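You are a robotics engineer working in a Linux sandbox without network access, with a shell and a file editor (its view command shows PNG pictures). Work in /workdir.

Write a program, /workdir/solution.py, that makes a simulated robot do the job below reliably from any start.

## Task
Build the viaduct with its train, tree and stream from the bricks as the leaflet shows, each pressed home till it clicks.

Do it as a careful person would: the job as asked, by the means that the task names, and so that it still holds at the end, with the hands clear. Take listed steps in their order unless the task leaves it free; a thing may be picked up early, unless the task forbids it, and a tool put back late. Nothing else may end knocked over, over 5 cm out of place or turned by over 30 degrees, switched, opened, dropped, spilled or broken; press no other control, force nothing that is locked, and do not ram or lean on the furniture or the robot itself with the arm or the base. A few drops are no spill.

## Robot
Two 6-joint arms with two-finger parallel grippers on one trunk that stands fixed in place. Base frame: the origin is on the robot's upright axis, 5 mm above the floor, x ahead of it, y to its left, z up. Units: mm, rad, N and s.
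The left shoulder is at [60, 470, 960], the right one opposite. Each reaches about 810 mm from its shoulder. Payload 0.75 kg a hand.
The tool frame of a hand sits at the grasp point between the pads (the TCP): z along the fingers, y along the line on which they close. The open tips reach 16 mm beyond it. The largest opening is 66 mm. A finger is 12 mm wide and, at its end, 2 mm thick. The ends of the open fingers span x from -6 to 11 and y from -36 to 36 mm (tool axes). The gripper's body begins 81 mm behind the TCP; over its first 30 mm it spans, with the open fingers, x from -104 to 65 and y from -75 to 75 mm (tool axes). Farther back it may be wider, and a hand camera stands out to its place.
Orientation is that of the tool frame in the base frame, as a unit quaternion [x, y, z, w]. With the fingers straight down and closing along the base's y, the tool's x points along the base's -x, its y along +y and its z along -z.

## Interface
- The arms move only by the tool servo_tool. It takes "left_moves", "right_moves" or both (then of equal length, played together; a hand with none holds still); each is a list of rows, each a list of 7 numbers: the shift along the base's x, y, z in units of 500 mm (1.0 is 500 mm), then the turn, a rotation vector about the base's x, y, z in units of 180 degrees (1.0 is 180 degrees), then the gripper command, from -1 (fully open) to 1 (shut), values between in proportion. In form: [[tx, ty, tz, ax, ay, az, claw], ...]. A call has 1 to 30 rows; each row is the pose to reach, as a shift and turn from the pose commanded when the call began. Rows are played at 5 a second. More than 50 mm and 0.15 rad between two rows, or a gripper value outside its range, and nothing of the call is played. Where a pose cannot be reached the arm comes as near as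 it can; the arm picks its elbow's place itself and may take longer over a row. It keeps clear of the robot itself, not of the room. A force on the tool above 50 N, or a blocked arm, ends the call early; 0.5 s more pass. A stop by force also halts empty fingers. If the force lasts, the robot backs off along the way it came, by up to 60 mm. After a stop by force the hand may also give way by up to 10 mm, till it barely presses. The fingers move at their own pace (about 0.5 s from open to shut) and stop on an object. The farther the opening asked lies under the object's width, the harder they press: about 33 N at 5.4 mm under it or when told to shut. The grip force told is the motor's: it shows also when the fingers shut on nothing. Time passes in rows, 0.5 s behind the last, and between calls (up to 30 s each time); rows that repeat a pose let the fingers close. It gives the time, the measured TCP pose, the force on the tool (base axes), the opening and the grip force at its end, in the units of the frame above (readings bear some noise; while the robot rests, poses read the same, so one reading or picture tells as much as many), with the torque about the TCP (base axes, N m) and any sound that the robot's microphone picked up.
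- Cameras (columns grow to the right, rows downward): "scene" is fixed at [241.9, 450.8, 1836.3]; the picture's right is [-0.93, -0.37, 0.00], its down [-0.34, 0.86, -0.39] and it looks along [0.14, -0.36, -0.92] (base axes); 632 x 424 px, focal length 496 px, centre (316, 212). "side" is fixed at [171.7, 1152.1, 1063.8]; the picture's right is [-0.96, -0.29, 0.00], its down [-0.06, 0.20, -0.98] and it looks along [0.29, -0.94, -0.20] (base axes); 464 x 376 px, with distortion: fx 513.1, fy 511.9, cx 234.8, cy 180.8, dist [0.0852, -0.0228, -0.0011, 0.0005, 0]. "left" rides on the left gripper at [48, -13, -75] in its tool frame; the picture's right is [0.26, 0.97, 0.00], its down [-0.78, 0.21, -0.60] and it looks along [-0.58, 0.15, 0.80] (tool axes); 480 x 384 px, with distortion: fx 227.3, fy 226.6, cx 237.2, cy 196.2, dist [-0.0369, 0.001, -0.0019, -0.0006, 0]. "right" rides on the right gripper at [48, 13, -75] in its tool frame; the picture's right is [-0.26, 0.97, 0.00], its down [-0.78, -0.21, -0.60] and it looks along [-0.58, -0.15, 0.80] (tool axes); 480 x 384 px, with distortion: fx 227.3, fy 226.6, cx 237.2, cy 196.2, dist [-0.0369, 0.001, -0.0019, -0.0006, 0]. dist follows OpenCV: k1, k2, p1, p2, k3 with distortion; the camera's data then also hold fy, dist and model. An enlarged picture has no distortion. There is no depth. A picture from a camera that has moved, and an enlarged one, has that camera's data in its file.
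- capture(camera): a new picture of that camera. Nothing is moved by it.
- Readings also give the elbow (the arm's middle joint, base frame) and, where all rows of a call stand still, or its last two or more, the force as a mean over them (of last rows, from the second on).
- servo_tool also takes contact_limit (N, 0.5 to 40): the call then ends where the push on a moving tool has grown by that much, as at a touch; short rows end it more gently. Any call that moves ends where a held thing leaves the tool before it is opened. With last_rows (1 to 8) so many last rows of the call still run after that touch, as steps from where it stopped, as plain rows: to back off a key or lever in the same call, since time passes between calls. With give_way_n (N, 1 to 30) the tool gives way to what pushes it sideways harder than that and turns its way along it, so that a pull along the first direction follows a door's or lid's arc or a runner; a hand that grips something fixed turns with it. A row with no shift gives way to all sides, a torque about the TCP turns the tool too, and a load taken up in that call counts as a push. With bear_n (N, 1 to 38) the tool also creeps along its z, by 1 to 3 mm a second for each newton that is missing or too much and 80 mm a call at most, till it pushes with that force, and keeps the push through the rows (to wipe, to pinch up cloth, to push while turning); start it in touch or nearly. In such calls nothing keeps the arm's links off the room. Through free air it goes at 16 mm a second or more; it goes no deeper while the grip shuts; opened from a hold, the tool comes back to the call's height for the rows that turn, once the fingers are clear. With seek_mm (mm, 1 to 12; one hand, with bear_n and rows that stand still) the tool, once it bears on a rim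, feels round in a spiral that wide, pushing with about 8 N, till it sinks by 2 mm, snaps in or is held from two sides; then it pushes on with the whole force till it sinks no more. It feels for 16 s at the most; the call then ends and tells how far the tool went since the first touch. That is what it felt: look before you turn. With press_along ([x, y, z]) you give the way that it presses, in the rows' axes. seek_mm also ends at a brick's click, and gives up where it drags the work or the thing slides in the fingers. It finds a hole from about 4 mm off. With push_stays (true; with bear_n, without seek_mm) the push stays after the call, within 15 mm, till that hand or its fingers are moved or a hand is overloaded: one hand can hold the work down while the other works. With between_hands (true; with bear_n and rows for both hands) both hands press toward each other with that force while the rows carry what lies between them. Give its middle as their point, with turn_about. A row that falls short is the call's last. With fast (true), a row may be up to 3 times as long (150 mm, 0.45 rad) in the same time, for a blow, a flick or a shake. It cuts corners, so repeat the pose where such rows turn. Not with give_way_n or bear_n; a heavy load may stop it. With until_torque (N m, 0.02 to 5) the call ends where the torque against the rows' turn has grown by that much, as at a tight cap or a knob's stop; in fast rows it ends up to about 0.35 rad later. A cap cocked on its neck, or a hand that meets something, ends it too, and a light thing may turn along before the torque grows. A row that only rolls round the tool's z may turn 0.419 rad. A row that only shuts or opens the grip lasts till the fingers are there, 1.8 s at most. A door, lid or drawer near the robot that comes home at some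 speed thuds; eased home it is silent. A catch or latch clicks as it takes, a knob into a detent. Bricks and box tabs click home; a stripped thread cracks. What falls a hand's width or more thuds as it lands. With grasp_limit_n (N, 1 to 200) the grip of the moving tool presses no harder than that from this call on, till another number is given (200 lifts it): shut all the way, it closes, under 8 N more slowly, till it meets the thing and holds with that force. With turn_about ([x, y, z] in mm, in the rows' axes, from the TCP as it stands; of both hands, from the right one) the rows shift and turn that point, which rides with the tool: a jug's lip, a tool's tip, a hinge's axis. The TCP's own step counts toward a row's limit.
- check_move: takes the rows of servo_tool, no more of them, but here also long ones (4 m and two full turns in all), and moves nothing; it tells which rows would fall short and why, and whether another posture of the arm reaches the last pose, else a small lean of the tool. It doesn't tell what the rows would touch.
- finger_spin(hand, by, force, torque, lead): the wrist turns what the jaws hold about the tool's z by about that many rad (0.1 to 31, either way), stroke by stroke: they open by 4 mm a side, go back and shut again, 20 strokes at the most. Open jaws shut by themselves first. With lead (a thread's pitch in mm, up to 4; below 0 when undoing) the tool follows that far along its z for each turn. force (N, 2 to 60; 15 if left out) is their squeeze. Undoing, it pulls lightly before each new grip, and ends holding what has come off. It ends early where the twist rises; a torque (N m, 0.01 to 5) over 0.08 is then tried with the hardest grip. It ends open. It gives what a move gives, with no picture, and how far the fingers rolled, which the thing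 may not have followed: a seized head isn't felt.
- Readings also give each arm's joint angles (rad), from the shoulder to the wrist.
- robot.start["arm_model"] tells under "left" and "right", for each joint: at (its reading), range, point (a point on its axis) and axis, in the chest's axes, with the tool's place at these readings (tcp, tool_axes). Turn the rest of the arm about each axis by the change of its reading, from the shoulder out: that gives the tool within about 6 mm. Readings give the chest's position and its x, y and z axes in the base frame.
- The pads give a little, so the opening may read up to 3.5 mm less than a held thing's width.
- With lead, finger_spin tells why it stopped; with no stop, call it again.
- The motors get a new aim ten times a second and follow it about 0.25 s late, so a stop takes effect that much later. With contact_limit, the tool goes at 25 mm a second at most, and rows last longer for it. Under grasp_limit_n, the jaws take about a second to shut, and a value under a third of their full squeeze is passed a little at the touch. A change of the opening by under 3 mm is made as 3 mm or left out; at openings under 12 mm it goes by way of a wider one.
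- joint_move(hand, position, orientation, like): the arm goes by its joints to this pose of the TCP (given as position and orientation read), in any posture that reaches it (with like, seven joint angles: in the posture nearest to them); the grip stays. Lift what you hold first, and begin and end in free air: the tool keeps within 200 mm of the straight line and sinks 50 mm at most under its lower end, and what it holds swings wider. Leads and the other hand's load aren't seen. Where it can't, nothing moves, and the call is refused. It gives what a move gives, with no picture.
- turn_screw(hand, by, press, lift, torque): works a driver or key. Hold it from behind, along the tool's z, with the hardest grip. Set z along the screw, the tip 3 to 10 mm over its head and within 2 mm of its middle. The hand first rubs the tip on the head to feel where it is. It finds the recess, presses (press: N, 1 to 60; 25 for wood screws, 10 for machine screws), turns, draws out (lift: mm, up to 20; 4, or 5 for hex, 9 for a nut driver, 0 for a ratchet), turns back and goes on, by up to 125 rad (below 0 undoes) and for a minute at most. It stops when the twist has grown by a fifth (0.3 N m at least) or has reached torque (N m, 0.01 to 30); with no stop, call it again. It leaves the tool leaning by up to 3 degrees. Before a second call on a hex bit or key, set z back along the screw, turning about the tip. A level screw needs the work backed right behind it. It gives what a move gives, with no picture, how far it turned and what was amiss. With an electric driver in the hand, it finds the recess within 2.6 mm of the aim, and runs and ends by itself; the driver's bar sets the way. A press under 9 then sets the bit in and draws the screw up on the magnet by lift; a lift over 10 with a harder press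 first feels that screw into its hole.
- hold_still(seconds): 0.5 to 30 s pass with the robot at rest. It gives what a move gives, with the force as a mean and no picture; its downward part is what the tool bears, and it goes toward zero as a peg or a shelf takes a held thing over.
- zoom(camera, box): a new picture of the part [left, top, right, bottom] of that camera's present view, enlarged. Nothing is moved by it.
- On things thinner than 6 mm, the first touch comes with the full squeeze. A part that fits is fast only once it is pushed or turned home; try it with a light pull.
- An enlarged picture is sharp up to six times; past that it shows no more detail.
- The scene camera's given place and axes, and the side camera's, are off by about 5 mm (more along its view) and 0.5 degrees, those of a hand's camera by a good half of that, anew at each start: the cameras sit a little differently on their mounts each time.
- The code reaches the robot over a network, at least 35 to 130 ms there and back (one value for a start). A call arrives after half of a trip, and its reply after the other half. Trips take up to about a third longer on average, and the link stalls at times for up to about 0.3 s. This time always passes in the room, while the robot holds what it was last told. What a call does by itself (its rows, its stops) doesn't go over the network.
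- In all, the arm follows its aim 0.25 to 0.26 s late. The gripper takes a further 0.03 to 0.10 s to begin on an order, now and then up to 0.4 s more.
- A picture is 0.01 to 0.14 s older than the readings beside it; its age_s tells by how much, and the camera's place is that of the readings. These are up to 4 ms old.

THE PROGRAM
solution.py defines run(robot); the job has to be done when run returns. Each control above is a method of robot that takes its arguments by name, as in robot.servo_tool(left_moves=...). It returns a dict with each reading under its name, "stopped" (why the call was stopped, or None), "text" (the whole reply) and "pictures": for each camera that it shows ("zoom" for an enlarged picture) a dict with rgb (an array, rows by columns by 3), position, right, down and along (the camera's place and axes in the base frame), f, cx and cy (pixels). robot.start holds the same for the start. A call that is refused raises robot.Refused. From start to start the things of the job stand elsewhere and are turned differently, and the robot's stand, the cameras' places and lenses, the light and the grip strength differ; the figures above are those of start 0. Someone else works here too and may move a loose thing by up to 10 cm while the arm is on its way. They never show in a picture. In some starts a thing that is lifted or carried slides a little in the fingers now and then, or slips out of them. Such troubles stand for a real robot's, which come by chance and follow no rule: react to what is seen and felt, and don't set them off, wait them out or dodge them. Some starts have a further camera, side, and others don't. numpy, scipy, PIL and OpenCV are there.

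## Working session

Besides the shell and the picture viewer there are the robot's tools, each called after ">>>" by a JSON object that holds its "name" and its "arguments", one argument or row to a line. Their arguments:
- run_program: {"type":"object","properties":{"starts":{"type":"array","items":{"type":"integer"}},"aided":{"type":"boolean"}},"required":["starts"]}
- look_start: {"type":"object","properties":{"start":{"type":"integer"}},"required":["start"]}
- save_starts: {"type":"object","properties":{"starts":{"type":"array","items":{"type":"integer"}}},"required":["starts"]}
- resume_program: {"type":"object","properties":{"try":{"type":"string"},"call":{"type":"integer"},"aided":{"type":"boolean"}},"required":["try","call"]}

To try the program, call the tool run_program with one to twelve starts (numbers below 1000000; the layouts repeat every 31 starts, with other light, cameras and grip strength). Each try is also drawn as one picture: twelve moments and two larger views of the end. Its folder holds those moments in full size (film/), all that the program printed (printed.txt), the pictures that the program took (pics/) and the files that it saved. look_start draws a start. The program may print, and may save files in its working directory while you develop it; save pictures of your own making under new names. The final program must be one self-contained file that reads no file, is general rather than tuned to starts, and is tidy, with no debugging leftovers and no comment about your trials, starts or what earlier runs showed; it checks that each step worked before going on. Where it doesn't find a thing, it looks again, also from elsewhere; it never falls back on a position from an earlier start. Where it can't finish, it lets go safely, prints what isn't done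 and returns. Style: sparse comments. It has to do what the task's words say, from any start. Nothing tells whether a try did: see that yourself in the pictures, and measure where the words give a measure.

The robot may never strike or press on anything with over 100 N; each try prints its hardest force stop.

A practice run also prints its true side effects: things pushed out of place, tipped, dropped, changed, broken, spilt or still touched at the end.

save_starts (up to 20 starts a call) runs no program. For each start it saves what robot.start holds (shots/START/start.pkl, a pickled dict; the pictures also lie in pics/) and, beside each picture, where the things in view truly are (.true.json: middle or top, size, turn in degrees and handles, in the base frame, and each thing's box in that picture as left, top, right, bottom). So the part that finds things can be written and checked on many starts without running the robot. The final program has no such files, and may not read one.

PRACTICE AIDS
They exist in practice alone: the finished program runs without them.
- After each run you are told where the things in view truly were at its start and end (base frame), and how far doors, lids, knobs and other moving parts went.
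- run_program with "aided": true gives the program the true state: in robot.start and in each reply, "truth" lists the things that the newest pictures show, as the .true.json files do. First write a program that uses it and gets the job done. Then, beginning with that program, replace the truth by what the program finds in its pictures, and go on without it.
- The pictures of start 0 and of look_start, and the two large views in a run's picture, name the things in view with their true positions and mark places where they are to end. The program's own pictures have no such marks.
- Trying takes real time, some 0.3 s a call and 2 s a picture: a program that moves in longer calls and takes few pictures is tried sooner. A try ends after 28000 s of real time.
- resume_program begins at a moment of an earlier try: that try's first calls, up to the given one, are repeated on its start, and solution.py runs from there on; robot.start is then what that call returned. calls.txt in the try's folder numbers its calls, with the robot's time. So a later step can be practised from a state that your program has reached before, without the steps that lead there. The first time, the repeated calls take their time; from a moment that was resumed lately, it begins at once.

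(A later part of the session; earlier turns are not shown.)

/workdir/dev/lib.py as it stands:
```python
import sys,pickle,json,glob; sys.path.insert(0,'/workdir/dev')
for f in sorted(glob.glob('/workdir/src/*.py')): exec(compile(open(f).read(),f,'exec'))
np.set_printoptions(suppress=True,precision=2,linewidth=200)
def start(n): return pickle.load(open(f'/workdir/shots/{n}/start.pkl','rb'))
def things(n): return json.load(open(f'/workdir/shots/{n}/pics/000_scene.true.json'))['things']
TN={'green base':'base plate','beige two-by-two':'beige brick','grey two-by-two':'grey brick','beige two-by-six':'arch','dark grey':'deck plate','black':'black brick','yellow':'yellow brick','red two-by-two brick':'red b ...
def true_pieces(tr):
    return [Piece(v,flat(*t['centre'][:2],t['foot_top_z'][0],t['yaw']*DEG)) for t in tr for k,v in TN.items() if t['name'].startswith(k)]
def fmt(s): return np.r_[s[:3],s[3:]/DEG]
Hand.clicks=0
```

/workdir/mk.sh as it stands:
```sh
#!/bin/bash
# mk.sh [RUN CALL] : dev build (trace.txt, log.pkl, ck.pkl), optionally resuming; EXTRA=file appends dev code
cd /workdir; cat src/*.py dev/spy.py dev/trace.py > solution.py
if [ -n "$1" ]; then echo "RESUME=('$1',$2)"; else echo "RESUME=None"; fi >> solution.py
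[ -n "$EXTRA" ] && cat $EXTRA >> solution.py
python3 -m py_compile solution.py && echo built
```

```bash
cd /workdir && cat src/e_sight.py src/f_plan.py
```

```text
# ---------------------------------------------------------------- close looks

def in_sight(view, camera, studs, blockers, margin=1.0):
    rim = rims(studs)
    seen = view.shows(carry(inv(camera), rim)).all(1)
    for piece in blockers:
        seen[seen] = ~piece.hides(camera[:3, 3], rim[seen], margin).any(1)
    return seen


def lattice_offset(studs, rings, strengths):
    """The small turn and shift that lays most of the studs on rings."""
    middle = studs.mean(0) * (1, 1, 0)
    step = 1.2 / max(norm((studs - middle)[:, :2]).max(), PITCH / 2)
    i, j = np.nonzero(np.abs(studs[:, None, 2] - rings[:, 2]) < 1)
    bins, best = np.arange(-12.5, 13), (0, np.eye(4))
    nearness = 1 - 0.01 * norm(grid(bins[1:] - 0.5, bins[1:] - 0.5)).reshape(25, 25)
    for yaw in np.arange(-7, 8) * step:
        turn = shift(*middle) @ flat(0, 0, 0, yaw) @ shift(*-middle)
        votes = np.histogram2d(*(rings[j] - carry(turn, studs[i])).T[:2], bins, weights=strengths[j])[0]
        votes = cv2.GaussianBlur(votes, (0, 0), 1.3, borderType=cv2.BORDER_CONSTANT) * nearness * (1 - 0.2 * abs(yaw))
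        if votes.max() > best[0]:
            best = votes.max(), shift(*np.array(np.unravel_index(votes.argmax(), votes.shape)) - 12) @ turn
    return best[1]


def open_studs(body):
    """The studs of a group of pieces that no piece covers, in the frame of the first."""
    studs = np.vstack([carry(piece.T, piece.studs) for piece in body])
    covered = np.any([piece.distance(studs + (0, 0, 1)) < 0 for piece in body], 0)
    return carry(inv(body[0].T), studs[~covered])


def sight(hand, view, body, others, leap=1):
    """Finds a rigid group of pieces, up to so many studs off, in a picture; corrects it and the hand's errors."""
    frame = body[0].T
    M, H = hand.expect(frame)
    studs = open_studs(body)

    def visible(offset):
        for piece in body:
            piece.T = frame @ offset @ piece.seat
        return in_sight(view, hand.camera(), carry(frame @ offset, studs), body + others)

    def rings_round(offset, points, margin):
        levels = [points[np.abs(points[:, 2] - z) < 0.5] for z in np.unique(points[:, 2].round(1))]
        found = [view.rings(M @ offset, p[0, 2], p.min(0)[:2] - margin, p.max(0)[:2] + margin) for p in levels]
        if sum(len(strengths) for _, strengths in found) < 2:
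            raise Trouble(f"no studs where the {body[0].name} should be")
        return tuple(np.concatenate(part) for part in zip(*found))

    def score(offset):
        met, seen = cKDTree(rings).query(carry(offset, studs))[0] < 2.5, visible(offset)
        return np.sum(met * (0.5 + seen) - 0.5 * seen) - np.sqrt(met.sum()) * min(norm(offset[:2, 3]) / 40, 0.4)

    try:
        expected = studs[visible(np.eye(4))]
        rings, strengths = rings_round(np.eye(4), expected, 44 if leap else 16)
        offset, steps = lattice_offset(expected, rings, strengths), np.arange(-leap - 1, leap + 2) * PITCH
        options = [offset @ shift(*step) for step in grid(steps, steps)]
        offset = max(options, key=score) if leap else min(options, key=lambda T: norm(carry(T, expected) - expected).sum())
        six = untwist(offset)
        prior = H @ hand.doubt @ H.T + spread(1.5, 1.5, 0.1, 0.001, 0.001, 0.03)
        if six @ inv(prior) @ six > 14:
            prior += spread(20, 20, 0, 0, 0, 0.3)
        for reach in (3.5, 1.0):
            expected = studs[visible(twist(six))]
            rings = rings_round(twist(six), expected, 12)[0]
            distance, nearest = cKDTree(rings).query(expected)
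            met = distance < reach
            if met.sum() < max(min(3, len(studs)), 0.45 * len(expected)) or norm(offset[:2, 3]) > 1.7 * PITCH:
                raise Trouble(f"the {body[0].name} is not where it was")
            marks = stud_marks(expected[met], view.pixels(carry(M @ twist(six), rings[nearest[met]])))
            six, covariance = fit_pose(view, M, marks, prior, six)
        hand.learn(H, prior, six, covariance)
        found = hand.camera() @ M @ twist(six)
        frame = flat(*found[:2, 3], frame[2, 3], yaw_of(found))
        return M @ twist(six)
    finally:
        for piece in body:
            piece.T = frame @ piece.seat


def fit_piece(view, M, piece, prior, blockers=()):
    """The full pose in the camera of one piece that lies near M, from its studs and edges; and how well it fits."""
    rings, strengths = view.rings(M, piece.top, -piece.half - 14, piece.half + 14)
    studs = piece.studs[in_sight(view, piece.T @ inv(M), carry(piece.T, piece.studs), blockers)]
    marks, six = np.zeros((0, 8)), np.zeros(6)
    if len(rings) and len(studs):
        slides = grid(np.arange(-7, 7.1), np.arange(-7, 7.1), [0])
        distance, nearest = cKDTree(rings).query(studs + slides[:, None])
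        best = (strengths[nearest] * np.exp(-(distance / 2.5) ** 2)).sum(1).argmax()
        met = distance[best] < 3.5
        marks = stud_marks(studs[met], view.pixels(carry(M, rings[nearest[best, met]])))
        six = fit_pose(view, M, marks, prior)[0]
    eye = inv(M @ twist(six))[:3, 3]
    points, directions = piece.edges(eye)
    seen = view.shows(carry(M @ twist(six), points))
    for stud in piece.studs:
        seen &= ~blocked(eye, points, stud - (5, 5, STUD), stud + (5, 5, 0.3))
    for other in blockers:
        seen &= ~other.hides(carry(piece.T, eye), carry(piece.T, points))
    for reach in (2.0, 1.0, 0.6):
        edges = edge_marks(view, M @ twist(six), points[seen], directions[seen], reach)
        six = fit_pose(view, M, np.r_[marks, edges], prior, six, (4, 2, 1.5))[0]
    fitting = np.abs(misfit(view, M @ twist(six), np.r_[marks, marks, marks, edges])) < 0.3
    return M @ twist(six), fitting.sum() / max(6 * len(studs) + seen.sum(), 20)


def sight_all(hand, views, site):
    """Learns the hand's errors from the pattern of the pieces, however large those errors are."""
    middle, view, level = shift(*hand.tip()[:2, 3], site.table), views[0], site.table + BRICK - 2
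    M, H = hand.expect(middle)
    prior = H @ hand.doubt @ H.T + spread(1, 1, 0.3, 0.003, 0.003, 0.005)
    for each in views:
        each.T = hand.camera()
    rings, strengths = gather_rings(views, level)
    pixels, tree = view.pixels(carry(inv(view.T), rings)), cKDTree(rings)
    groups = [carry(inv(middle) @ piece.T, piece.studs) for piece in site.model + site.loose]
    studs, counts = np.vstack(groups), np.concatenate([np.full(len(group), len(group)) for group in groups])

    def grown(piece, T):
        """How well all pieces fit if this one is what appears at T; and the fit."""
        seen, fit, seed = inv(view.T) @ T @ inv(piece.T) @ middle, (None,), (piece.T - middle)[:3, 3]
        for radius in (norm(piece.half), 90, 160, 400, 400):
            miss, nearest = tree.query(view.on_plane(inv(view.T), view.pixels(carry(seen, studs)), level))
            met = (miss < 5) & (norm((studs - seed)[:, :2]) < radius)
            marks = stud_marks(studs[met], pixels[nearest[met]], 0.7 * counts[met] ** 0.5)
            fit = fit_pose(view, M, marks, prior, fit[0], (20, 4, 2))
            seen = M @ twist(fit[0])
        return (1 - miss[met] / 5) @ counts[met] ** -0.5, fit

    clusters = sorted(clusters_of(rings, strengths, view.T[:3, 3], 0.16), key=lambda c: -c.strengths.sum())
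    score, fit = max((grown(piece, T) for cluster in clusters[:6] for piece in site.loose
                      for T in cluster.placements(piece, site.table)
                      if norm((T - piece.T)[:3, 3]) < 90 and T[:2, 0] @ piece.T[:2, 0] > np.cos(16 * DEG)),
                     key=lambda result: result[0], default=(0, None))
    if score < 9:
        raise Trouble(f"the {hand.side} camera does not recognise the pieces")
    hand.learn(H, prior, *fit)


# ---------------------------------------------------------------- planning

Move = namedtuple("Move", "cost purpose hand piece grasp end")


def hand_points(opening, lowest=0):
    """Points on the fingers, gripper, camera and wrist in the tip frame."""
    fingers = [grid((-5.5 - 0.36 * back, 0, 5.5 + 0.2 * back), np.array([-1, 1]) * (opening / 2 + 2 + 0.48 * back), [-back])
               for back in (0, 9, 18, 30, 48, 72) if back >= lowest]
    return np.vstack(fingers + [grid(np.linspace(-107, 62, 7), np.linspace(-75, 75, 6), [-97]),
                                grid((35, 70), (-28, 0, 28), [-80]), grid((-115, 62), (-60, 60), [-170]),
                                grid((-50, 50), (-50, 50), [-230])])


def piece_points(piece, margin=0.0):
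    a, b = piece.half + margin
    return grid(np.linspace(-a, a, int(a / 10) + 2), np.linspace(-b, b, int(b / 10) + 2), [0])


def grasps(piece, leans, at=0.0):
    """Tip poses, in the piece's frame, that hold it across its width."""
    count = 8 if piece.kind.shape == "round" else len(piece.turns) + (piece.kind.shape == "slope")
    height = 9.0 if piece.height == BRICK else 2.4
    return np.array([grip(2 * np.pi * k / count, lean * DEG, (at, 0, height + 4.5 * abs(np.sin(lean * DEG))))
                     for k in range(count) for lean in leans])


class Relief:
    """The heights of what stands on and round the table, widened by a narrow and by a wide margin."""

    LOW, CELL, SHAPE = np.array([-200, -900]), 2.0, (900, 600)

    def __init__(self, pieces, table, back):
        self.table = table
        y, x = np.mgrid[:self.SHAPE[0], :self.SHAPE[1]] * self.CELL + self.LOW[::-1, None, None]
        self.maps = []
        for margin in (4, 14):
            leaflet = np.clip((back[0] * x + back[1] * y - back[2] + margin) * LEAFLET_SLOPE, 0, LEAFLET_HEIGHT)
            heights = np.where(x < TRUNK_FRONT + margin, TRUNK_TOP + margin, table + leaflet).astype(np.float32)
            for piece in sorted(pieces, key=lambda p: p.T[2, 3] + p.top):
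                corners = carry(piece.T, piece_points(piece, margin))[:, :2]
                cells = cv2.convexHull(((corners - self.LOW) / self.CELL).round().astype(np.int32))
                cv2.fillConvexPoly(heights, cells, piece.T[2, 3] + piece.top + margin / 2)
            self.maps.append(heights)

    def gap(self, poses, points, wide=False):
        """How far the lowest of the points is above the relief, at each pose."""
        x, y, z = np.moveaxis(poses[..., :3, :3] @ points.T + poses[..., :3, 3:], -2, 0)
        i = np.clip((x - self.LOW[0]) / self.CELL + 0.5, 0, self.SHAPE[1] - 1).astype(int)
        j = np.clip((y - self.LOW[1]) / self.CELL + 0.5, 0, self.SHAPE[0] - 1).astype(int)
        return (z - self.maps[wide][j, i]).min(-1)

    def strain(self, hand, tips, points, least_room=0.04):
        """How awkward the tip poses are for a hand; infinite where it cannot take them."""
        q = hand.angles(np.stack([tips, shift(z=HOVER) @ tips]))
        room = np.minimum(hand.arm.room(q), 1.8 - np.abs(q[..., 3])).min(0)
        cost, able = np.full(room.shape, np.inf), room > least_room
        tips, lean = tips[able], np.arccos(np.clip(-tips[able][:, 2, 2], -1, 1))
        cost[able] = ((lean / (20 * DEG)) ** 2 + (2 * least_room / room[able]) ** 2
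                      + np.clip(-self.gap(tips, points, True) / 10, 0, 2)
                      + np.where(self.gap(tips, points) < 0, np.inf, 0))
        return cost


class Planner:
    """Chooses hands, grasps and resting places that bring a piece to its place in the model."""

    def __init__(self, site, hands, piece, target, daring=0.0):
        self.site, self.hands, self.piece, self.target, self.daring = site, hands, piece, target, daring
        self.relief, self.open = site.relief([piece], daring), hand_points(PICK_OPENING)
        self.turns = np.array([flat(0, 0, 0, k * np.pi / 2) for k in piece.turns])

    def ways_to_place(self):
        """Each hand and grasp that can set the piece in place with enough of the model in sight, with its cost."""
        site = self.site
        studs, raised = carry(site.base.T, open_studs(site.model)), Piece(self.piece.name, shift(z=25) @ self.target.T)
        options = grasps(self.piece, (-22, -12, 0, 10, 20, 28, 35), site.joints(self.target)[:, 0].mean())
        for hand in self.hands:
            costs = self.relief.strain(hand, self.target.T @ options, hand_points(RELEASE_OPENING, lowest=9), 0.1)
            for cost, grasp in zip(costs[costs < np.inf], options[costs < np.inf]):
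                seen = min(in_sight(hand.lens, held.T @ grasp @ hand.mount, studs, site.model + [held], margin).sum()
                           for held, margin in ((self.target, 3), (raised, 1)))
                for turn in self.turns if seen > 3 else ():
                    yield Move(1.5 * cost + (8 / seen) ** 2, "place", hand, self.piece, turn @ grasp,
                               self.target.T @ inv(turn))

    def ways_to_lift(self, T):
        options = grasps(self.piece, (-25, -12, 0, 12, 24, 34, 42), self.piece.studs[:, 0].mean() / 2)
        for hand in self.hands:
            costs = self.relief.strain(hand, T @ options, self.open)
            for cost, grasp in zip(costs[costs < np.inf], options[costs < np.inf]):
                yield Move(cost, "relay", hand, self.piece, grasp, None)

    def direct(self):
        moves = [way._replace(cost=way.cost + self.relief.strain(way.hand, (self.piece.T @ way.grasp)[None], self.open)[0])
                 for way in self.ways_to_place()]
        return cheapest(moves)

    def free_spots(self):
        spots = np.array([flat(x, y, self.site.table, 0) for x, y in self.site.spots])
        turns = np.array([flat(0, 0, 0, yaw * DEG) for yaw in range(0, 360, 30)])
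        spots = (spots[:, None] @ turns).reshape(-1, 4, 4)
        corners = piece_points(self.piece) @ spots[:, :2, :3].transpose(0, 2, 1) + spots[:, None, :2, 3]
        spots = spots[self.site.margin(corners).min(1) > 0]
        return spots[self.relief.gap(spots, piece_points(self.piece), True) > -1]

    def to_free_spot(self, onward):
        """The best move to a free spot, given the cost of going on from there."""
        spots, lifts = self.free_spots(), list(self.ways_to_lift(self.piece.T))
        if not (len(spots) and lifts):
            return None
        costs = self.costs_at(spots, lifts) / 2 + onward(spots) + norm((spots - self.piece.T)[:, :3, 3]) / 1000
        lift, spot = np.unravel_index(costs.argmin(), costs.shape)
        return cheapest([lifts[lift]._replace(cost=costs.min() + RELAY_COST, end=spots[spot])])

    def costs_at(self, spots, ways):
        return np.array([way.cost + self.relief.strain(way.hand, spots @ way.grasp, self.open) for way in ways])

    def relay(self):
        """A move to a spot from which the piece can be set in place."""
        return self.to_free_spot(lambda spots: self.costs_at(spots, self.ways_to_place()).min(0, initial=np.inf))

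    def shelve(self):
        """A move away from the mat's edge and from where the hands pass pieces to each other."""
        return self.to_free_spot(lambda spots: np.where(np.abs(spots[:, 1, 3]) < SHARED + 15, np.inf,
                                                        100 / self.site.margin(spots[:, :2, 3])))

    def drag(self):
        """A pull that brings the piece to where it can be grasped."""
        piece = self.piece
        if cheapest(self.ways_to_lift(piece.T)):
            return None
        ends = [(pull, cheapest(self.ways_to_lift(pull @ piece.T))) for pull in pulls(15, range(30, 151, 15))
                if self.site.margin((pull @ piece.T)[:2, 3]) > 22]
        return self.pull([piece], piece.studs.mean(0)[:2] + (piece.kind.columns % 2 * PITCH / 2, 0), ends)

    def pull(self, body, spot, ends):
        """The best pull with the fingertips between the studs at a spot; ends are shifts with the move that follows."""
        piece, moves, rest = self.piece, [], self.site.relief(body, self.daring)
        top = carry(piece.T, np.r_[spot, piece.height + STUD / 2])
        touches = np.array([grip(heading * DEG, lean * DEG, top + (0, 0, 5 * np.sin(lean * DEG)))
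                            for heading, lean in grid(range(0, 360, 15), range(0, 51, 5))])
        for hand in self.hands:
            first = self.relief.strain(hand, touches, hand_points(0))
            best = first.argsort()[:6]
            for pull, following in (end for end in ends if end[1]):
                path = np.linspace(np.eye(4), pull, 10)
                costs = np.maximum(first[best], rest.strain(hand, path[:, None] @ touches[best], hand_points(0)).max(0))
                bumps = np.mean(rest.gap(path[1:] @ piece.T, piece_points(piece)) < -1)
                moves.append(Move(following.cost + norm(pull[:3, 3]) / 50 + 20 * bumps + costs.min(), "drag", hand,
                                  piece, inv(piece.T) @ touches[best[costs.argmin()]], pull @ piece.T))
        return cheapest(moves)


def pulls(step, lengths):
    return [shift(length * np.cos(way * DEG), length * np.sin(way * DEG))
            for way, length in grid(range(0, 360, step), lengths)]


def cheapest(moves):
    return min((move for move in moves if move and move.cost < np.inf), key=lambda move: move.cost, default=None)


def next_moves(site, hands):
    """Moves toward setting the next piece in place, in order of preference; None where there is no such move."""
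    def plan(piece, daring=0.0):
        return Planner(site, hands, piece, site.target(*site.to_do[0]), daring)

    def carrying(daring=0.0):
        move = cheapest(plan(piece, daring).direct() for piece in wanted)
        if not move or move.cost > RELAY_COST:
            move = cheapest([move] + [plan(piece, daring).relay() for piece in wanted])
        return move

    def with_model_shifted(pull):
        start = site.base.T
        site.move_model(pull @ start)
        move = site.margin(carry(site.base.T, site.base.studs)).min() > 0 and carrying()
        astray = norm((site.base.T - site.home)[:2, 3])
        site.move_model(start)
        return pull, move and move._replace(cost=move.cost + (astray / 20) ** 2)

    wanted = [piece for piece in site.loose if piece.name == site.to_do[0][0]]
    yield cheapest(plan(piece).shelve() for piece in site.loose if site.margin(piece.T[:2, 3]) < BRINK)
    if not wanted:
        return
    for daring in (0, 12, 25):
        if site.margin(site.target(*site.to_do[0]).T[:2, 3]) > BRINK:
            yield carrying(daring)
        yield cheapest(plan(piece, daring).drag() for piece in wanted)
    yield plan(site.base).pull(site.model, (0, -2 * PITCH), [with_model_shifted(pull) for pull in pulls(30, (20, 40, 80))])
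    for piece in sorted(site.loose, key=lambda piece: np.abs(piece.T[:2, 3]).sum()):
        if piece not in wanted and abs(piece.T[1, 3]) < SHARED:
            yield plan(piece).shelve()
```

```bash
cd /workdir && cat src/g_build.py; cat dev/x_limit.py; cat dev/trace.py dev/spy.py
```

```text
# ---------------------------------------------------------------- building

class Builder:
    def __init__(self, robot):
        self.robot, self.site = robot, Site(TABLE_GUESS)
        self.hands = [Hand(robot, side) for side in ("left", "right")]
        self.placer, self.confirmed = None, False

    def prepare(self):
        site = self.site
        for hand in self.hands:
            hand.take_command()
            hand.swing(hand.angles(hand.berth))
            hand.parked = True
        site.survey(self.robot)
        for hand in reversed(self.hands):
            self.find_bearings(hand)
        site.base.T = min((site.base.T @ flat(0, 0, 0, turn) for turn in (0, np.pi)), key=self.effort)

    def find_bearings(self, hand):
        """Lets a hand's camera find the fingers, and its own place over the pieces."""
        self.call_up(hand)
        site, shoulder = self.site, hand.arm.shoulder[:2]
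        x, y = outward = np.mean(sorted((piece.T[:2, 3] - shoulder for piece in site.loose), key=norm)[:4], 0)
        at = shoulder + outward * min(norm(outward) - 40, 540) / norm(outward)
        for turn, height in ((0, 170), (0.7, 140), (-0.7, 140), (0, 110)):
            self.travel(hand, grip(np.arctan2(-y, -x) + turn, 0, (*at, site.table + height)), OPEN)
            views = [hand.picture(box) for box in (FINGER_VIEW, WHOLE_VIEW, CLOSE_VIEW)]
            with suppress(Trouble):
                hand.mount = locate_fingers(views[0], hand.mount, hand.opening)
                return sight_all(hand, views, site)
        raise Trouble(f"the {hand.side} camera does not find its bearings")

    def effort(self, T):
        """How hard the model is to build on the base plate taken this way round."""
        site, total = copy(self.site), 0
        site.base = Piece(site.base.name, T)
        site.model, site.loose = [site.base], []
        for entry in site.to_do:
            target = site.target(*entry)
            way = cheapest(Planner(site, self.hands, target, target).ways_to_place())
            total += way.cost ** 2 if way else 1000
            site.model.append(target)
        return total

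    def build(self):
        for _ in range(len(STEPS) + 12):
            name = self.site.to_do[0][0]
            self.persist(self.bring, f"setting the {name} in place")
            self.persist(self.press_home, f"pressing the {name} home")
            if not self.site.to_do:
                return
        raise Trouble("too many pieces would not go home")

    def persist(self, action, what):
        troubled = False
        for _ in range(16):
            try:
                if troubled:
                    self.recover()
                if action():
                    return
                troubled = False
            except Trouble as trouble:
                print(f"While {what}: {trouble}. Looking again.")
                troubled = True
        raise Trouble(f"{what} failed")

    def bring(self):
        """Brings the next piece one move nearer to its place; tells whether it is there."""
        move = next(filter(None, next_moves(self.site, self.hands)), None)
        if not move:
            raise Trouble("none is seen within reach")
        if not self.approach(move):
            return False
        if move.purpose == "drag":
            self.drag(move)
            if move.piece is self.site.base:
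                self.recover()
            return False
        self.lift(move)
        if move.purpose == "place":
            self.place(move)
        else:
            self.set_down(move.hand, move.end)
        return move.purpose == "place"

    def recover(self):
        self.clear_hands()
        self.site.survey(self.robot)
        self.confirmed = True

    def clear_hands(self):
        for hand in self.hands:
            if not hand.parked:
                hand.slide(shift(z=HOVER) @ hand.tip())
                hand.take_command()
                if hand.held and hand.opening > 20:
                    self.set_down(hand, hand.refuge)
                hand.held = None
                self.park(hand)

    def park(self, hand):
        if not hand.parked:
            self.travel(hand, hand.berth, OPEN)
            hand.parked = True

    def call_up(self, hand):
        for other in self.hands:
            if other is not hand:
                self.park(other)

    def travel(self, hand, goal, opening):
        """Goes by the lowest free way to the goal, or to the lowest free place above it."""
        relief, points = self.site.relief(without=[hand.held]), hand_points(max(opening, hand.opening))
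        if hand.held:
            points = np.r_[points, carry(hand.hold, piece_points(hand.held))]
        raised = np.array([shift(z=z) for z in range(0, 300, 5)]) @ goal
        start, goal = hand.tip(), raised[(relief.gap(raised, points, True) > 0).argmax()]
        for level in np.arange(min(start[2, 3], goal[2, 3]), 1100, 15):
            up, over = (shift(z=max(0, level - T[2, 3])) @ T for T in (start, goal))
            way = np.linspace(hand.angles(up), hand.angles(over), 40)
            if relief.gap(np.array([hand.tip(q) for q in way]), points, True).min() > 6:
                break
        hand.asked = opening
        stops = hand.line(start, up) + [way[-1]] + hand.line(over, goal)
        hand.swing(*stops)

    def approach(self, move):
        """Brings the fingers just above a piece by the hand's camera; tells whether the move still suits it."""
        hand, piece = move.hand, move.piece
        self.call_up(hand)
        body = self.site.model if piece is self.site.base else [piece]
        others = [other for other in self.site.model + self.site.loose if other not in body]
        self.travel(hand, shift(z=HOVER) @ piece.T @ move.grasp, PICK_OPENING)
        for _ in range(3):
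            before = piece.T
            sight(hand, hand.picture(CLOSE_VIEW), body, others, leap=int(piece is not self.site.base))
            above = shift(z=piece.top + 8 - move.grasp[2, 3]) @ piece.T @ move.grasp
            if norm((piece.T - before)[:2, 3]) > 6 or hand.arm.room(hand.angles(piece.T @ move.grasp)) < 0.02:
                return False
            if norm((hand.tip() - above)[:2, 3]) < 6:
                break
            hand.slide(above)
        return True

    def lift(self, move):
        hand, piece = move.hand, move.piece
        hand.reach(piece.T @ move.grasp, 2.5 if piece.height == BRICK else 1.2)
        hand.open_to(0)
        if not 27 < hand.opening < 34:
            hand.open_to(PICK_OPENING)
            raise Trouble("the fingers did not get hold of it")
        x, _, z, _, lean, _ = untwist(inv(hand.tip()) @ piece.T @ move.grasp)
        hand.held, hand.hold = piece, twist((x, 0, z, 0, lean, 0)) @ inv(move.grasp)
        hand.refuge = piece.T if move.purpose == "place" else move.end
        hand.slide(shift(z=HOVER) @ hand.tip())

    def check_hold(self, hand):
        """Measures how the piece lies in the fingers; gives the picture."""
        if hand.opening < 20:
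            raise Trouble("it slipped out of the fingers")
        view, piece = hand.picture(CLOSE_VIEW), hand.held
        axes = np.kron(np.eye(2), hand.hold[:3, :3])
        prior = axes.T @ spread(2.5, 0.7, 2.5, 0.03, 0.08, 0.1 if piece.kind.shape == "round" else 0.02) @ axes
        M, share = fit_piece(view, inv(hand.mount) @ hand.hold, piece, prior)
        if share < 0.35:
            raise Trouble("it lies askew in the fingers")
        hand.hold = hand.mount @ M
        piece.T = hand.tip() @ hand.hold
        return view

    def set_down(self, hand, T):
        self.travel(hand, shift(z=10) @ T @ inv(hand.hold), 0)
        hand.slide(shift(z=-0.5) @ T @ inv(hand.hold))
        self.let_go(hand, T, PICK_OPENING)

    def cramped(self, tip):
        """Whether fingers at this pose have the base plate's studs close beside them, where they would wedge."""
        return self.site.base.distance(tip[:3, 3]) < 6 and tip[2, 3] > self.site.table + PLATE

    def let_go(self, hand, T, opening):
        hand.held.T, hand.held, place = T, None, hand.tip()
        if self.cramped(place):
            hand.open_to(hand.opening + 3.2)
            hand.slide(shift(z=9) @ place)
        hand.open_to(opening)
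        hand.slide(shift(z=HOVER) @ place)

    def drag(self, move):
        hand, piece = move.hand, move.piece
        start, end, hand.asked = piece.T @ move.grasp, move.end @ move.grasp, 0
        hand.reach(shift(z=9) @ start, 3)
        path = [shift(z=z) @ start for z in (5, 2.5, 1, 0)] + list(np.linspace(start, end, 12))
        hand.follow(hand.q, [hand.angles(T) + min(k, 4) * hand.give() for k, T in enumerate(path)])
        piece.T = hand.tip() @ inv(move.grasp)
        piece.T = flat(*piece.T[:2, 3], self.site.table, yaw_of(move.end))
        self.site.move_model(self.site.base.T)
        hand.slide(shift(z=HOVER) @ hand.tip())

    def offset(self, hand, seat, leap=0):
        """The pose of the held piece relative to its place in the model, from one picture."""
        view = self.check_hold(hand)
        return inv(hand.mount @ sight(hand, view, self.site.model, self.site.loose, leap) @ seat) @ hand.hold

    def place(self, move):
        site, hand, piece = self.site, move.hand, move.piece
        seat, target = inv(site.base.T) @ move.end, Piece(piece.name, move.end)
        aside = site.free_side(target)

        def aim(height, away):
            return site.base.T @ seat @ shift(*aside * away, height) @ inv(hand.hold)

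        self.travel(hand, aim(25, 6), 0)
        height = self.offset(hand, seat, leap=0 if self.confirmed else 1)[2, 3]
        moved, self.confirmed = norm((site.base.T @ seat - move.end)[:3, 3]) > 5 and not self.confirmed, False
        if moved:
            raise Trouble("the model has moved")
        while height > 30:
            hand.slide(aim(height - 15, 6))
            height = min(self.offset(hand, seat)[2, 3], height - 15)
        hand.slide(aim(10, 5))
        self.offset(hand, seat)
        hand.clicks = 0
        try:
            self.peck(hand, seat, aim, site.joints(Piece(piece.name, site.base.T @ seat)))
        except Trouble:
            # A piece that may have sunk onto its studs is left there, or it would take the model up with it.
            if hand.clicks < 1 and (hand.tip() - aim(STUD + 1.5, 0))[2, 3] > 0 or hand.opening < 20:
                raise
        site.add(piece, site.base.T @ seat)
        self.placer = hand
        self.let_go(hand, piece.T, RELEASE_OPENING)

    def peck(self, hand, seat, aim, joints):
        """Dabs the held piece on its studs until it sinks onto them, and presses it down."""
        def pressed_in():
            for force in (min(12 + 1.7 * len(joints), 24), 30):
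                hand.press(force)
                proud = 0 if hand.clicks > 0 else misses(self.offset(hand, seat), joints)[1]
                if not 2.4 < proud < STUD - 0.4:
                    break
            return proud < 3

        goal, unloaded = (7.5, 2), hand.force[2]
        for count in range(45):
            hand.dab(aim(*goal))
            hold, load = hand.hold, max(hand.force[2] - unloaded - 1, 0)
            wide, highest, height = misses(self.offset(hand, seat), joints)
            if height > 15 or load > (12 if height > 8 else 25):
                raise Trouble("something is in the way")
            resting = height < STUD + 0.7 or height < STUD + 2 and load > 3
            if resting:
                # The pads let a loaded piece roll; it springs back when it is lifted.
                hand.hold = hold
            if highest < STUD - 0.25 or resting and wide < 0.45 + 0.02 * count:
                if self.cramped(aim(STUD, 0)) or pressed_in():
                    return
            else:
                hand.correct(aim(goal[0] + resting * load / 2, goal[1]))
                if wide < 3 or count > 1:
                    goal = 2.1, 0.2
        raise Trouble("it does not find its studs")

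    def seating(self, hand, piece):
        """The pose of the newest piece of the model relative to its place."""
        view, rest = hand.picture(CLOSE_VIEW), self.site.model[:-1]
        M = sight(hand, view, rest, self.site.loose + [piece], leap=0) @ piece.seat
        piece.T = self.site.base.T @ piece.seat
        return inv(M) @ fit_piece(view, M, piece, spread(0.3, 0.3, 2, 0.03, 0.03, 0.01), rest)[0]

    def press_home(self):
        """Presses on the newest piece with the fingertips until it clicks; one that is off its studs is set anew."""
        site, hand, piece = self.site, self.placer, self.site.model[-1]
        joints = site.joints(piece)
        if hand.parked:
            self.call_up(hand)
            self.travel(hand, shift(z=HOVER) @ piece.T @ inv(hand.hold), RELEASE_OPENING)
        x = joints[:, 0]
        ends = [x.mean()] * 2 if np.ptp(x) < 20 else [x.min() + 8, x.max() - 8]
        for at, force in zip([x.mean()] + ends * 3, (18, 24, 24, 30, 30, None)):
            offset = self.seating(hand, piece)
            wide, highest, _ = misses(offset, joints)
            if hand.clicks > 0 and highest < 3 or hand.clicks < 1 and wide > 2.2 and highest > 2.5 or not force:
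                break
            spot = np.array([min(at, piece.studs[:, 0].max() + 5), 0, piece.height + 1])
            touch = pose((piece.T @ inv(hand.hold))[:3, :3], carry(piece.T @ offset, spot))
            hand.asked = 0
            hand.reach(shift(z=10) @ touch, 3)
            hand.follow(hand.q, [hand.angles(shift(z=z) @ touch) for z in (5, 2, 0)])
            hand.press(force)
            hand.slide(shift(z=24) @ touch)
            hand.open_to(RELEASE_OPENING)
        if hand.clicks < 1 and highest > 2.5:
            site.take_back(flat(*(piece.T @ offset)[:2, 3], piece.T[2, 3] + STUD, yaw_of(piece.T @ offset)))
        return True


def misses(offset, joints):
    """How far a piece with this offset from its place is beside its studs, and above them at most and on average."""
    moved = carry(offset, joints) - joints
    return norm(moved[:, :2]).max(), moved[:, 2].max(), moved[:, 2].mean()


def run(robot):
    builder = Builder(robot)
    try:
        builder.prepare()
        builder.build()
    except Trouble as trouble:
        print(f"Not finished: {trouble}. Still to add: {', '.join(entry[0] for entry in builder.site.to_do)}.")
    for _ in range(3):
        with suppress(Trouble):
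            builder.clear_hands()
_rec=Builder.recover; NREC=[0]
def _r(b,*a):
    NREC[0]+=1
    if NREC[0]>5: raise RuntimeError('too many troubles')
    _rec(b,*a)
Builder.recover=_r

# ---- dev tracing
import traceback
from copy import deepcopy
_run = run
CK, PK, B, _VIEWS = [], {}, [], {}
def fmt(s): return np.r_[s[:3], s[3:] / DEG]
def _k(): return len(SPY.log) - 1 + K0
def _say(*a): print('#%d' % _k(), *a, file=TR, flush=True)
def _wrap(cls, name, after=None, before=None):
    f = getattr(cls, name)
    def g(self, *a, **k):
        if before: before(self, *a, **k)
        r = f(self, *a, **k)
        if after: after(r, self, *a, **k)
        return r
    setattr(cls, name, g)
def _plain(o, memo):
    if id(o) in memo: return memo[id(o)]
    if isinstance(o, (Builder, Hand, Arm, Site, Piece)):
        d = memo[id(o)] = {'__c': type(o).__name__}
        d.update({k: _plain(v, memo) for k, v in o.__dict__.items() if k not in ('robot', 'kind')}); return d
    if isinstance(o, list): return [_plain(v, memo) for v in o]
    if isinstance(o, View): return _VIEWS.setdefault(id(o), {'__c': 'View', 'K': o.K, 'clear': o.clear, 'size': o.size, 'T': o.T})
    return deepcopy(o)
def _rich(o, memo, robot):
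    if id(o) in memo: return memo[id(o)]
    if isinstance(o, dict) and '__c' in o:
        c = globals()[o['__c']]; x = memo[id(o)] = c.__new__(c)
        x.__dict__.update({k: _rich(v, memo, robot) for k, v in o.items() if k != '__c'})
        if c is Piece: x.kind = KINDS[x.name]
        if c in (Builder, Hand): x.robot = robot
        return x
    if isinstance(o, list): return [_rich(v, memo, robot) for v in o]
    return deepcopy(o)
def _ck(b, *a):
    B[:] = [b]; CK.append((_k(), _plain(b, {}))); _say('==', b.site.to_do[0][:2], 't=%.0f real=%.0f' % (max(h.reply['time_s'] for h in b.hands), time.time() - T0))
def _mv(kind):
    return lambda b, m, *a: m and _say(kind, m.hand.side + ':' + m.purpose, m.piece.name, 'cost %.1f' % m.cost, m.piece.T[:2, 3].round(), round(yaw_of(m.piece.T) / DEG), 'lean %.0f' % (np.arcsin(-m.grasp[2, 0]) / DEG), '->', None if m.end is None else m.end[:3, 3].round())
def _trace():
    global sight, fit_piece, locate_fingers
    _wrap(Builder, 'bring', before=_ck)
    _wrap(Builder, 'lift', before=_mv('lift')); _wrap(Builder, 'drag', before=_mv('drag'))
    _wrap(Builder, 'offset', lambda r, b, h, s, **k: _say('  off', fmt(untwist(r)), 'hold', h.hold[:3, 3].round(1), 'sh %.2f' % LAST[0], 'base', b.site.base.T[:2, 3].round(1), 'F', h.force[2]))
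    _wrap(Builder, 'seating', lambda r, b, h, p: _say('  gap %.1f/%.1f sh %.2f' % (*misses(r, b.site.joints(p))[1::-1], LAST[0])))
    _wrap(Site, 'take_back', lambda *a: _say('TAKEBACK'))
    _wrap(Hand, 'picture', before=lambda h, box: B and PK.update({_k() + 1: _plain(B[0], {})}))
    _wrap(Site, 'survey', before=lambda *a: B and PK.update({_k() + 1: _plain(B[0], {})}))
    _wrap(Hand, 'press', lambda r, h, f, *a, **k: _say('  press', f, h.clicks))
    _wrap(Hand, 'reach', lambda r, h, T, *a: _say('  reach', (h.tip() - T)[:3, 3].round(1)))
    _wrap(Hand, 'read', lambda r, h, rep: (rep.get('heard') or rep.get('stopped')) and _say('  !', rep.get('heard'), rep.get('stopped')))
    _wrap(Site, 'survey', lambda r, s, *a: _say('survey', len(s.loose), 'of', len(s.to_do), 'table %.1f' % s.table, s.base.T[:2, 3].round()))
    s0, f0, l0 = sight, fit_piece, locate_fingers
    def sight(hand, view, body, *a, **k):
        T, t = body[0].T, hand.tip(); r = s0(hand, view, body, *a, **k); d = fmt(untwist(inv(T) @ body[0].T)); e = (hand.tip() - t)[:3, 3]
        if len(body[0].studs) < 50 or norm(e) > 1.5: _say('  sight', body[0].name, d[[0, 1, 5]].round(1), 'hand', e.round(1))
        return r
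    def fit_piece(*a, **k):
        r = f0(*a, **k); LAST[0] = r[1]; return r
    def locate_fingers(*a):
        r = l0(*a); _say('fingers', r[:3, 3].round(1)); return r
    def init(s, *a): Exception.__init__(s, *a); _say('TROUBLE', *a)
    Trouble.__init__ = init
LAST = [0]
def run(robot):
    global SPY, K0, TR, T0
    SPY = Spy(robot); TR = open('trace.txt', 'w'); T0 = time.time(); K0 = RESUME[1] if RESUME else 0; _trace()
    try:
        if RESUME:
            b = _rich([s for k, s in pickle.load(open('/workdir/runs/%s/ck.pkl' % RESUME[0], 'rb')) if k == K0][-1], {}, SPY)
            try: b.build()
            except Trouble as e: print('Not finished', e)
            b.clear_hands()
        else: _run(SPY)
    except Exception: _say(traceback.format_exc()); print('EXC', traceback.format_exc()[-200:])
    finally: _say('END real=%.0f' % (time.time() - T0)); SPY.save(); pickle.dump(CK, open('ck.pkl', 'wb')); pickle.dump((K0, PK), open('pk.pkl', 'wb'))
import pickle, time
np.set_printoptions(suppress=True, linewidth=200, precision=2)
class Spy:
    def __init__(s, robot):
        s.robot = robot; s.start = robot.start; s.Refused = robot.Refused; s.log = [('start', {}, s.pack(robot.start), 0)]
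    def pack(s, r):
        r = dict(r); r['pictures'] = {k: {**p, 'rgb': cv2.imencode('.jpg', p['rgb'][..., ::-1], [cv2.IMWRITE_JPEG_QUALITY, 95, cv2.IMWRITE_JPEG_SAMPLING_FACTOR, cv2.IMWRITE_JPEG_SAMPLING_FACTOR_444])[1]} for k, p in r.get('pictures', {}).items()}
        return r
    def __getattr__(s, name):
        def call(**kw):
            t = time.time(); r = getattr(s.robot, name)(**kw); s.log.append((name, kw, s.pack(r), time.time() - t)); return r
        return call
    def save(s): pickle.dump(s.log, open('log.pkl', 'wb'))
    def peek(s, P, k=6, cam='side'):
        v = View(s.start['pictures'][cam]); u = v.pixels(carry(inv(v.T), np.array(P, float))); h = v.size / k / 2
        try: return s.zoom(camera=cam, box=[int(a) for a in np.r_[u - h, u + h]])
        except s.Refused as e: print('peek', e)
```

```bash
cd /workdir && EXTRA=dev/x_limit.py ./mk.sh && (time timeout 500 python3 dev/mock.py 8 17 2>&1 | tail -30); cat dev/mock.py | head -80; nproc
```

```text
built
8 sim time 583
17 sim time 593
# runs solution.py on a kinematic stand-in without vision: python3 dev/mock.py START...
import sys,os,json,pickle
exec(open('/workdir/dev/lib.py').read()); exec(compile(open('/workdir/solution.py').read(),'/workdir/solution.py','exec'))
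os.makedirs('/tmp/mock',exist_ok=True); os.chdir('/tmp/mock')
class Mock:
    class Refused(Exception): pass
    def __init__(s,n):
        s.start=start(n); s.H={k:Hand(s,k) for k in ('left','right')}; s.T={k:h.arm.tool(h.q) for k,h in s.H.items()}; s.w={k:66 for k in s.T}; s.t=s.n=0
    def reply(s):
        r={'stopped':None,'time_s':s.t,'pictures':{},'heard':'click' if 'press' in [f.name for f in traceback.extract_stack()] else None}
        for k,T in s.T.items():
            q=s.H[k].arm.angles(T); r.update({k+'_joint angles':np.insert(q,2,0),k+'_position':s.H[k].arm.tool(q)[:3,3],k+'_gripper_width':s.w[k],k+'_contact_force':[0,0,0]})
        return r
    def servo_tool(s,**kw):
        k='left' if 'left_moves' in kw else 'right'; rows=np.array(kw[k+'_moves']); assert len(rows)<=30; T0=P=s.T[k]; s.n=len(rows)
        for row in rows:
            T=pose(rot(row[3:6]*np.pi)@T0[:3,:3],T0[:3,3]+500*row[:3]); d=untwist(inv(P)@T); P=T
            assert norm(d[:3])<50 and norm(d[3:])<.15 and abs(row[6])<=1,d
            if s.H[k].arm.room(s.H[k].arm.angles(T))<=0: print('limit',k,s.H[k].arm.angles(T))
        s.T[k]=T; s.w[k]=max(31,(1-row[6])*33); s.t+=len(rows)*.2+.7; return s.reply()
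    def joint_move(s,hand,position,orientation,like): s.T[hand]=pose(Rotation.from_quat(orientation).as_matrix(),position); return s.reply()
    def hold_still(s,seconds): return s.reply()
    def zoom(s,camera,box): return {'pictures':{'zoom':s.start['pictures'][camera]}}
def survey(s,robot,*a):
    if s.base.T is None:
        T=true_pieces(things(N)); s.table=T[0].T[2,3]; s.base.T=T[0].T; s.loose=T[1:]; s.lay_out(View(robot.start['pictures']['scene'])); rng=np.random.default_rng(N)
        for name in list(KINDS)[-4:]:
            p=Piece(name,np.eye(4)); f=Planner(s,[],p,p).free_spots(); p.T=f[rng.integers(len(f))]; s.loose.append(p)
Site.survey=survey
sight=lambda hand,view,body,*a,**k: inv(hand.camera())@body[0].T
fit_piece=lambda view,M,*a,**k:(M,1.)
sight_all=lambda *a:None
locate_fingers=lambda v,m,o:m
for N in map(int,sys.argv[1:]):
    m=Mock(N); run(m); print(N,'sim time',round(m.t)); _trace=lambda:None
2
real	0m25.536s
user	0m24.813s
sys	0m1.507s
```

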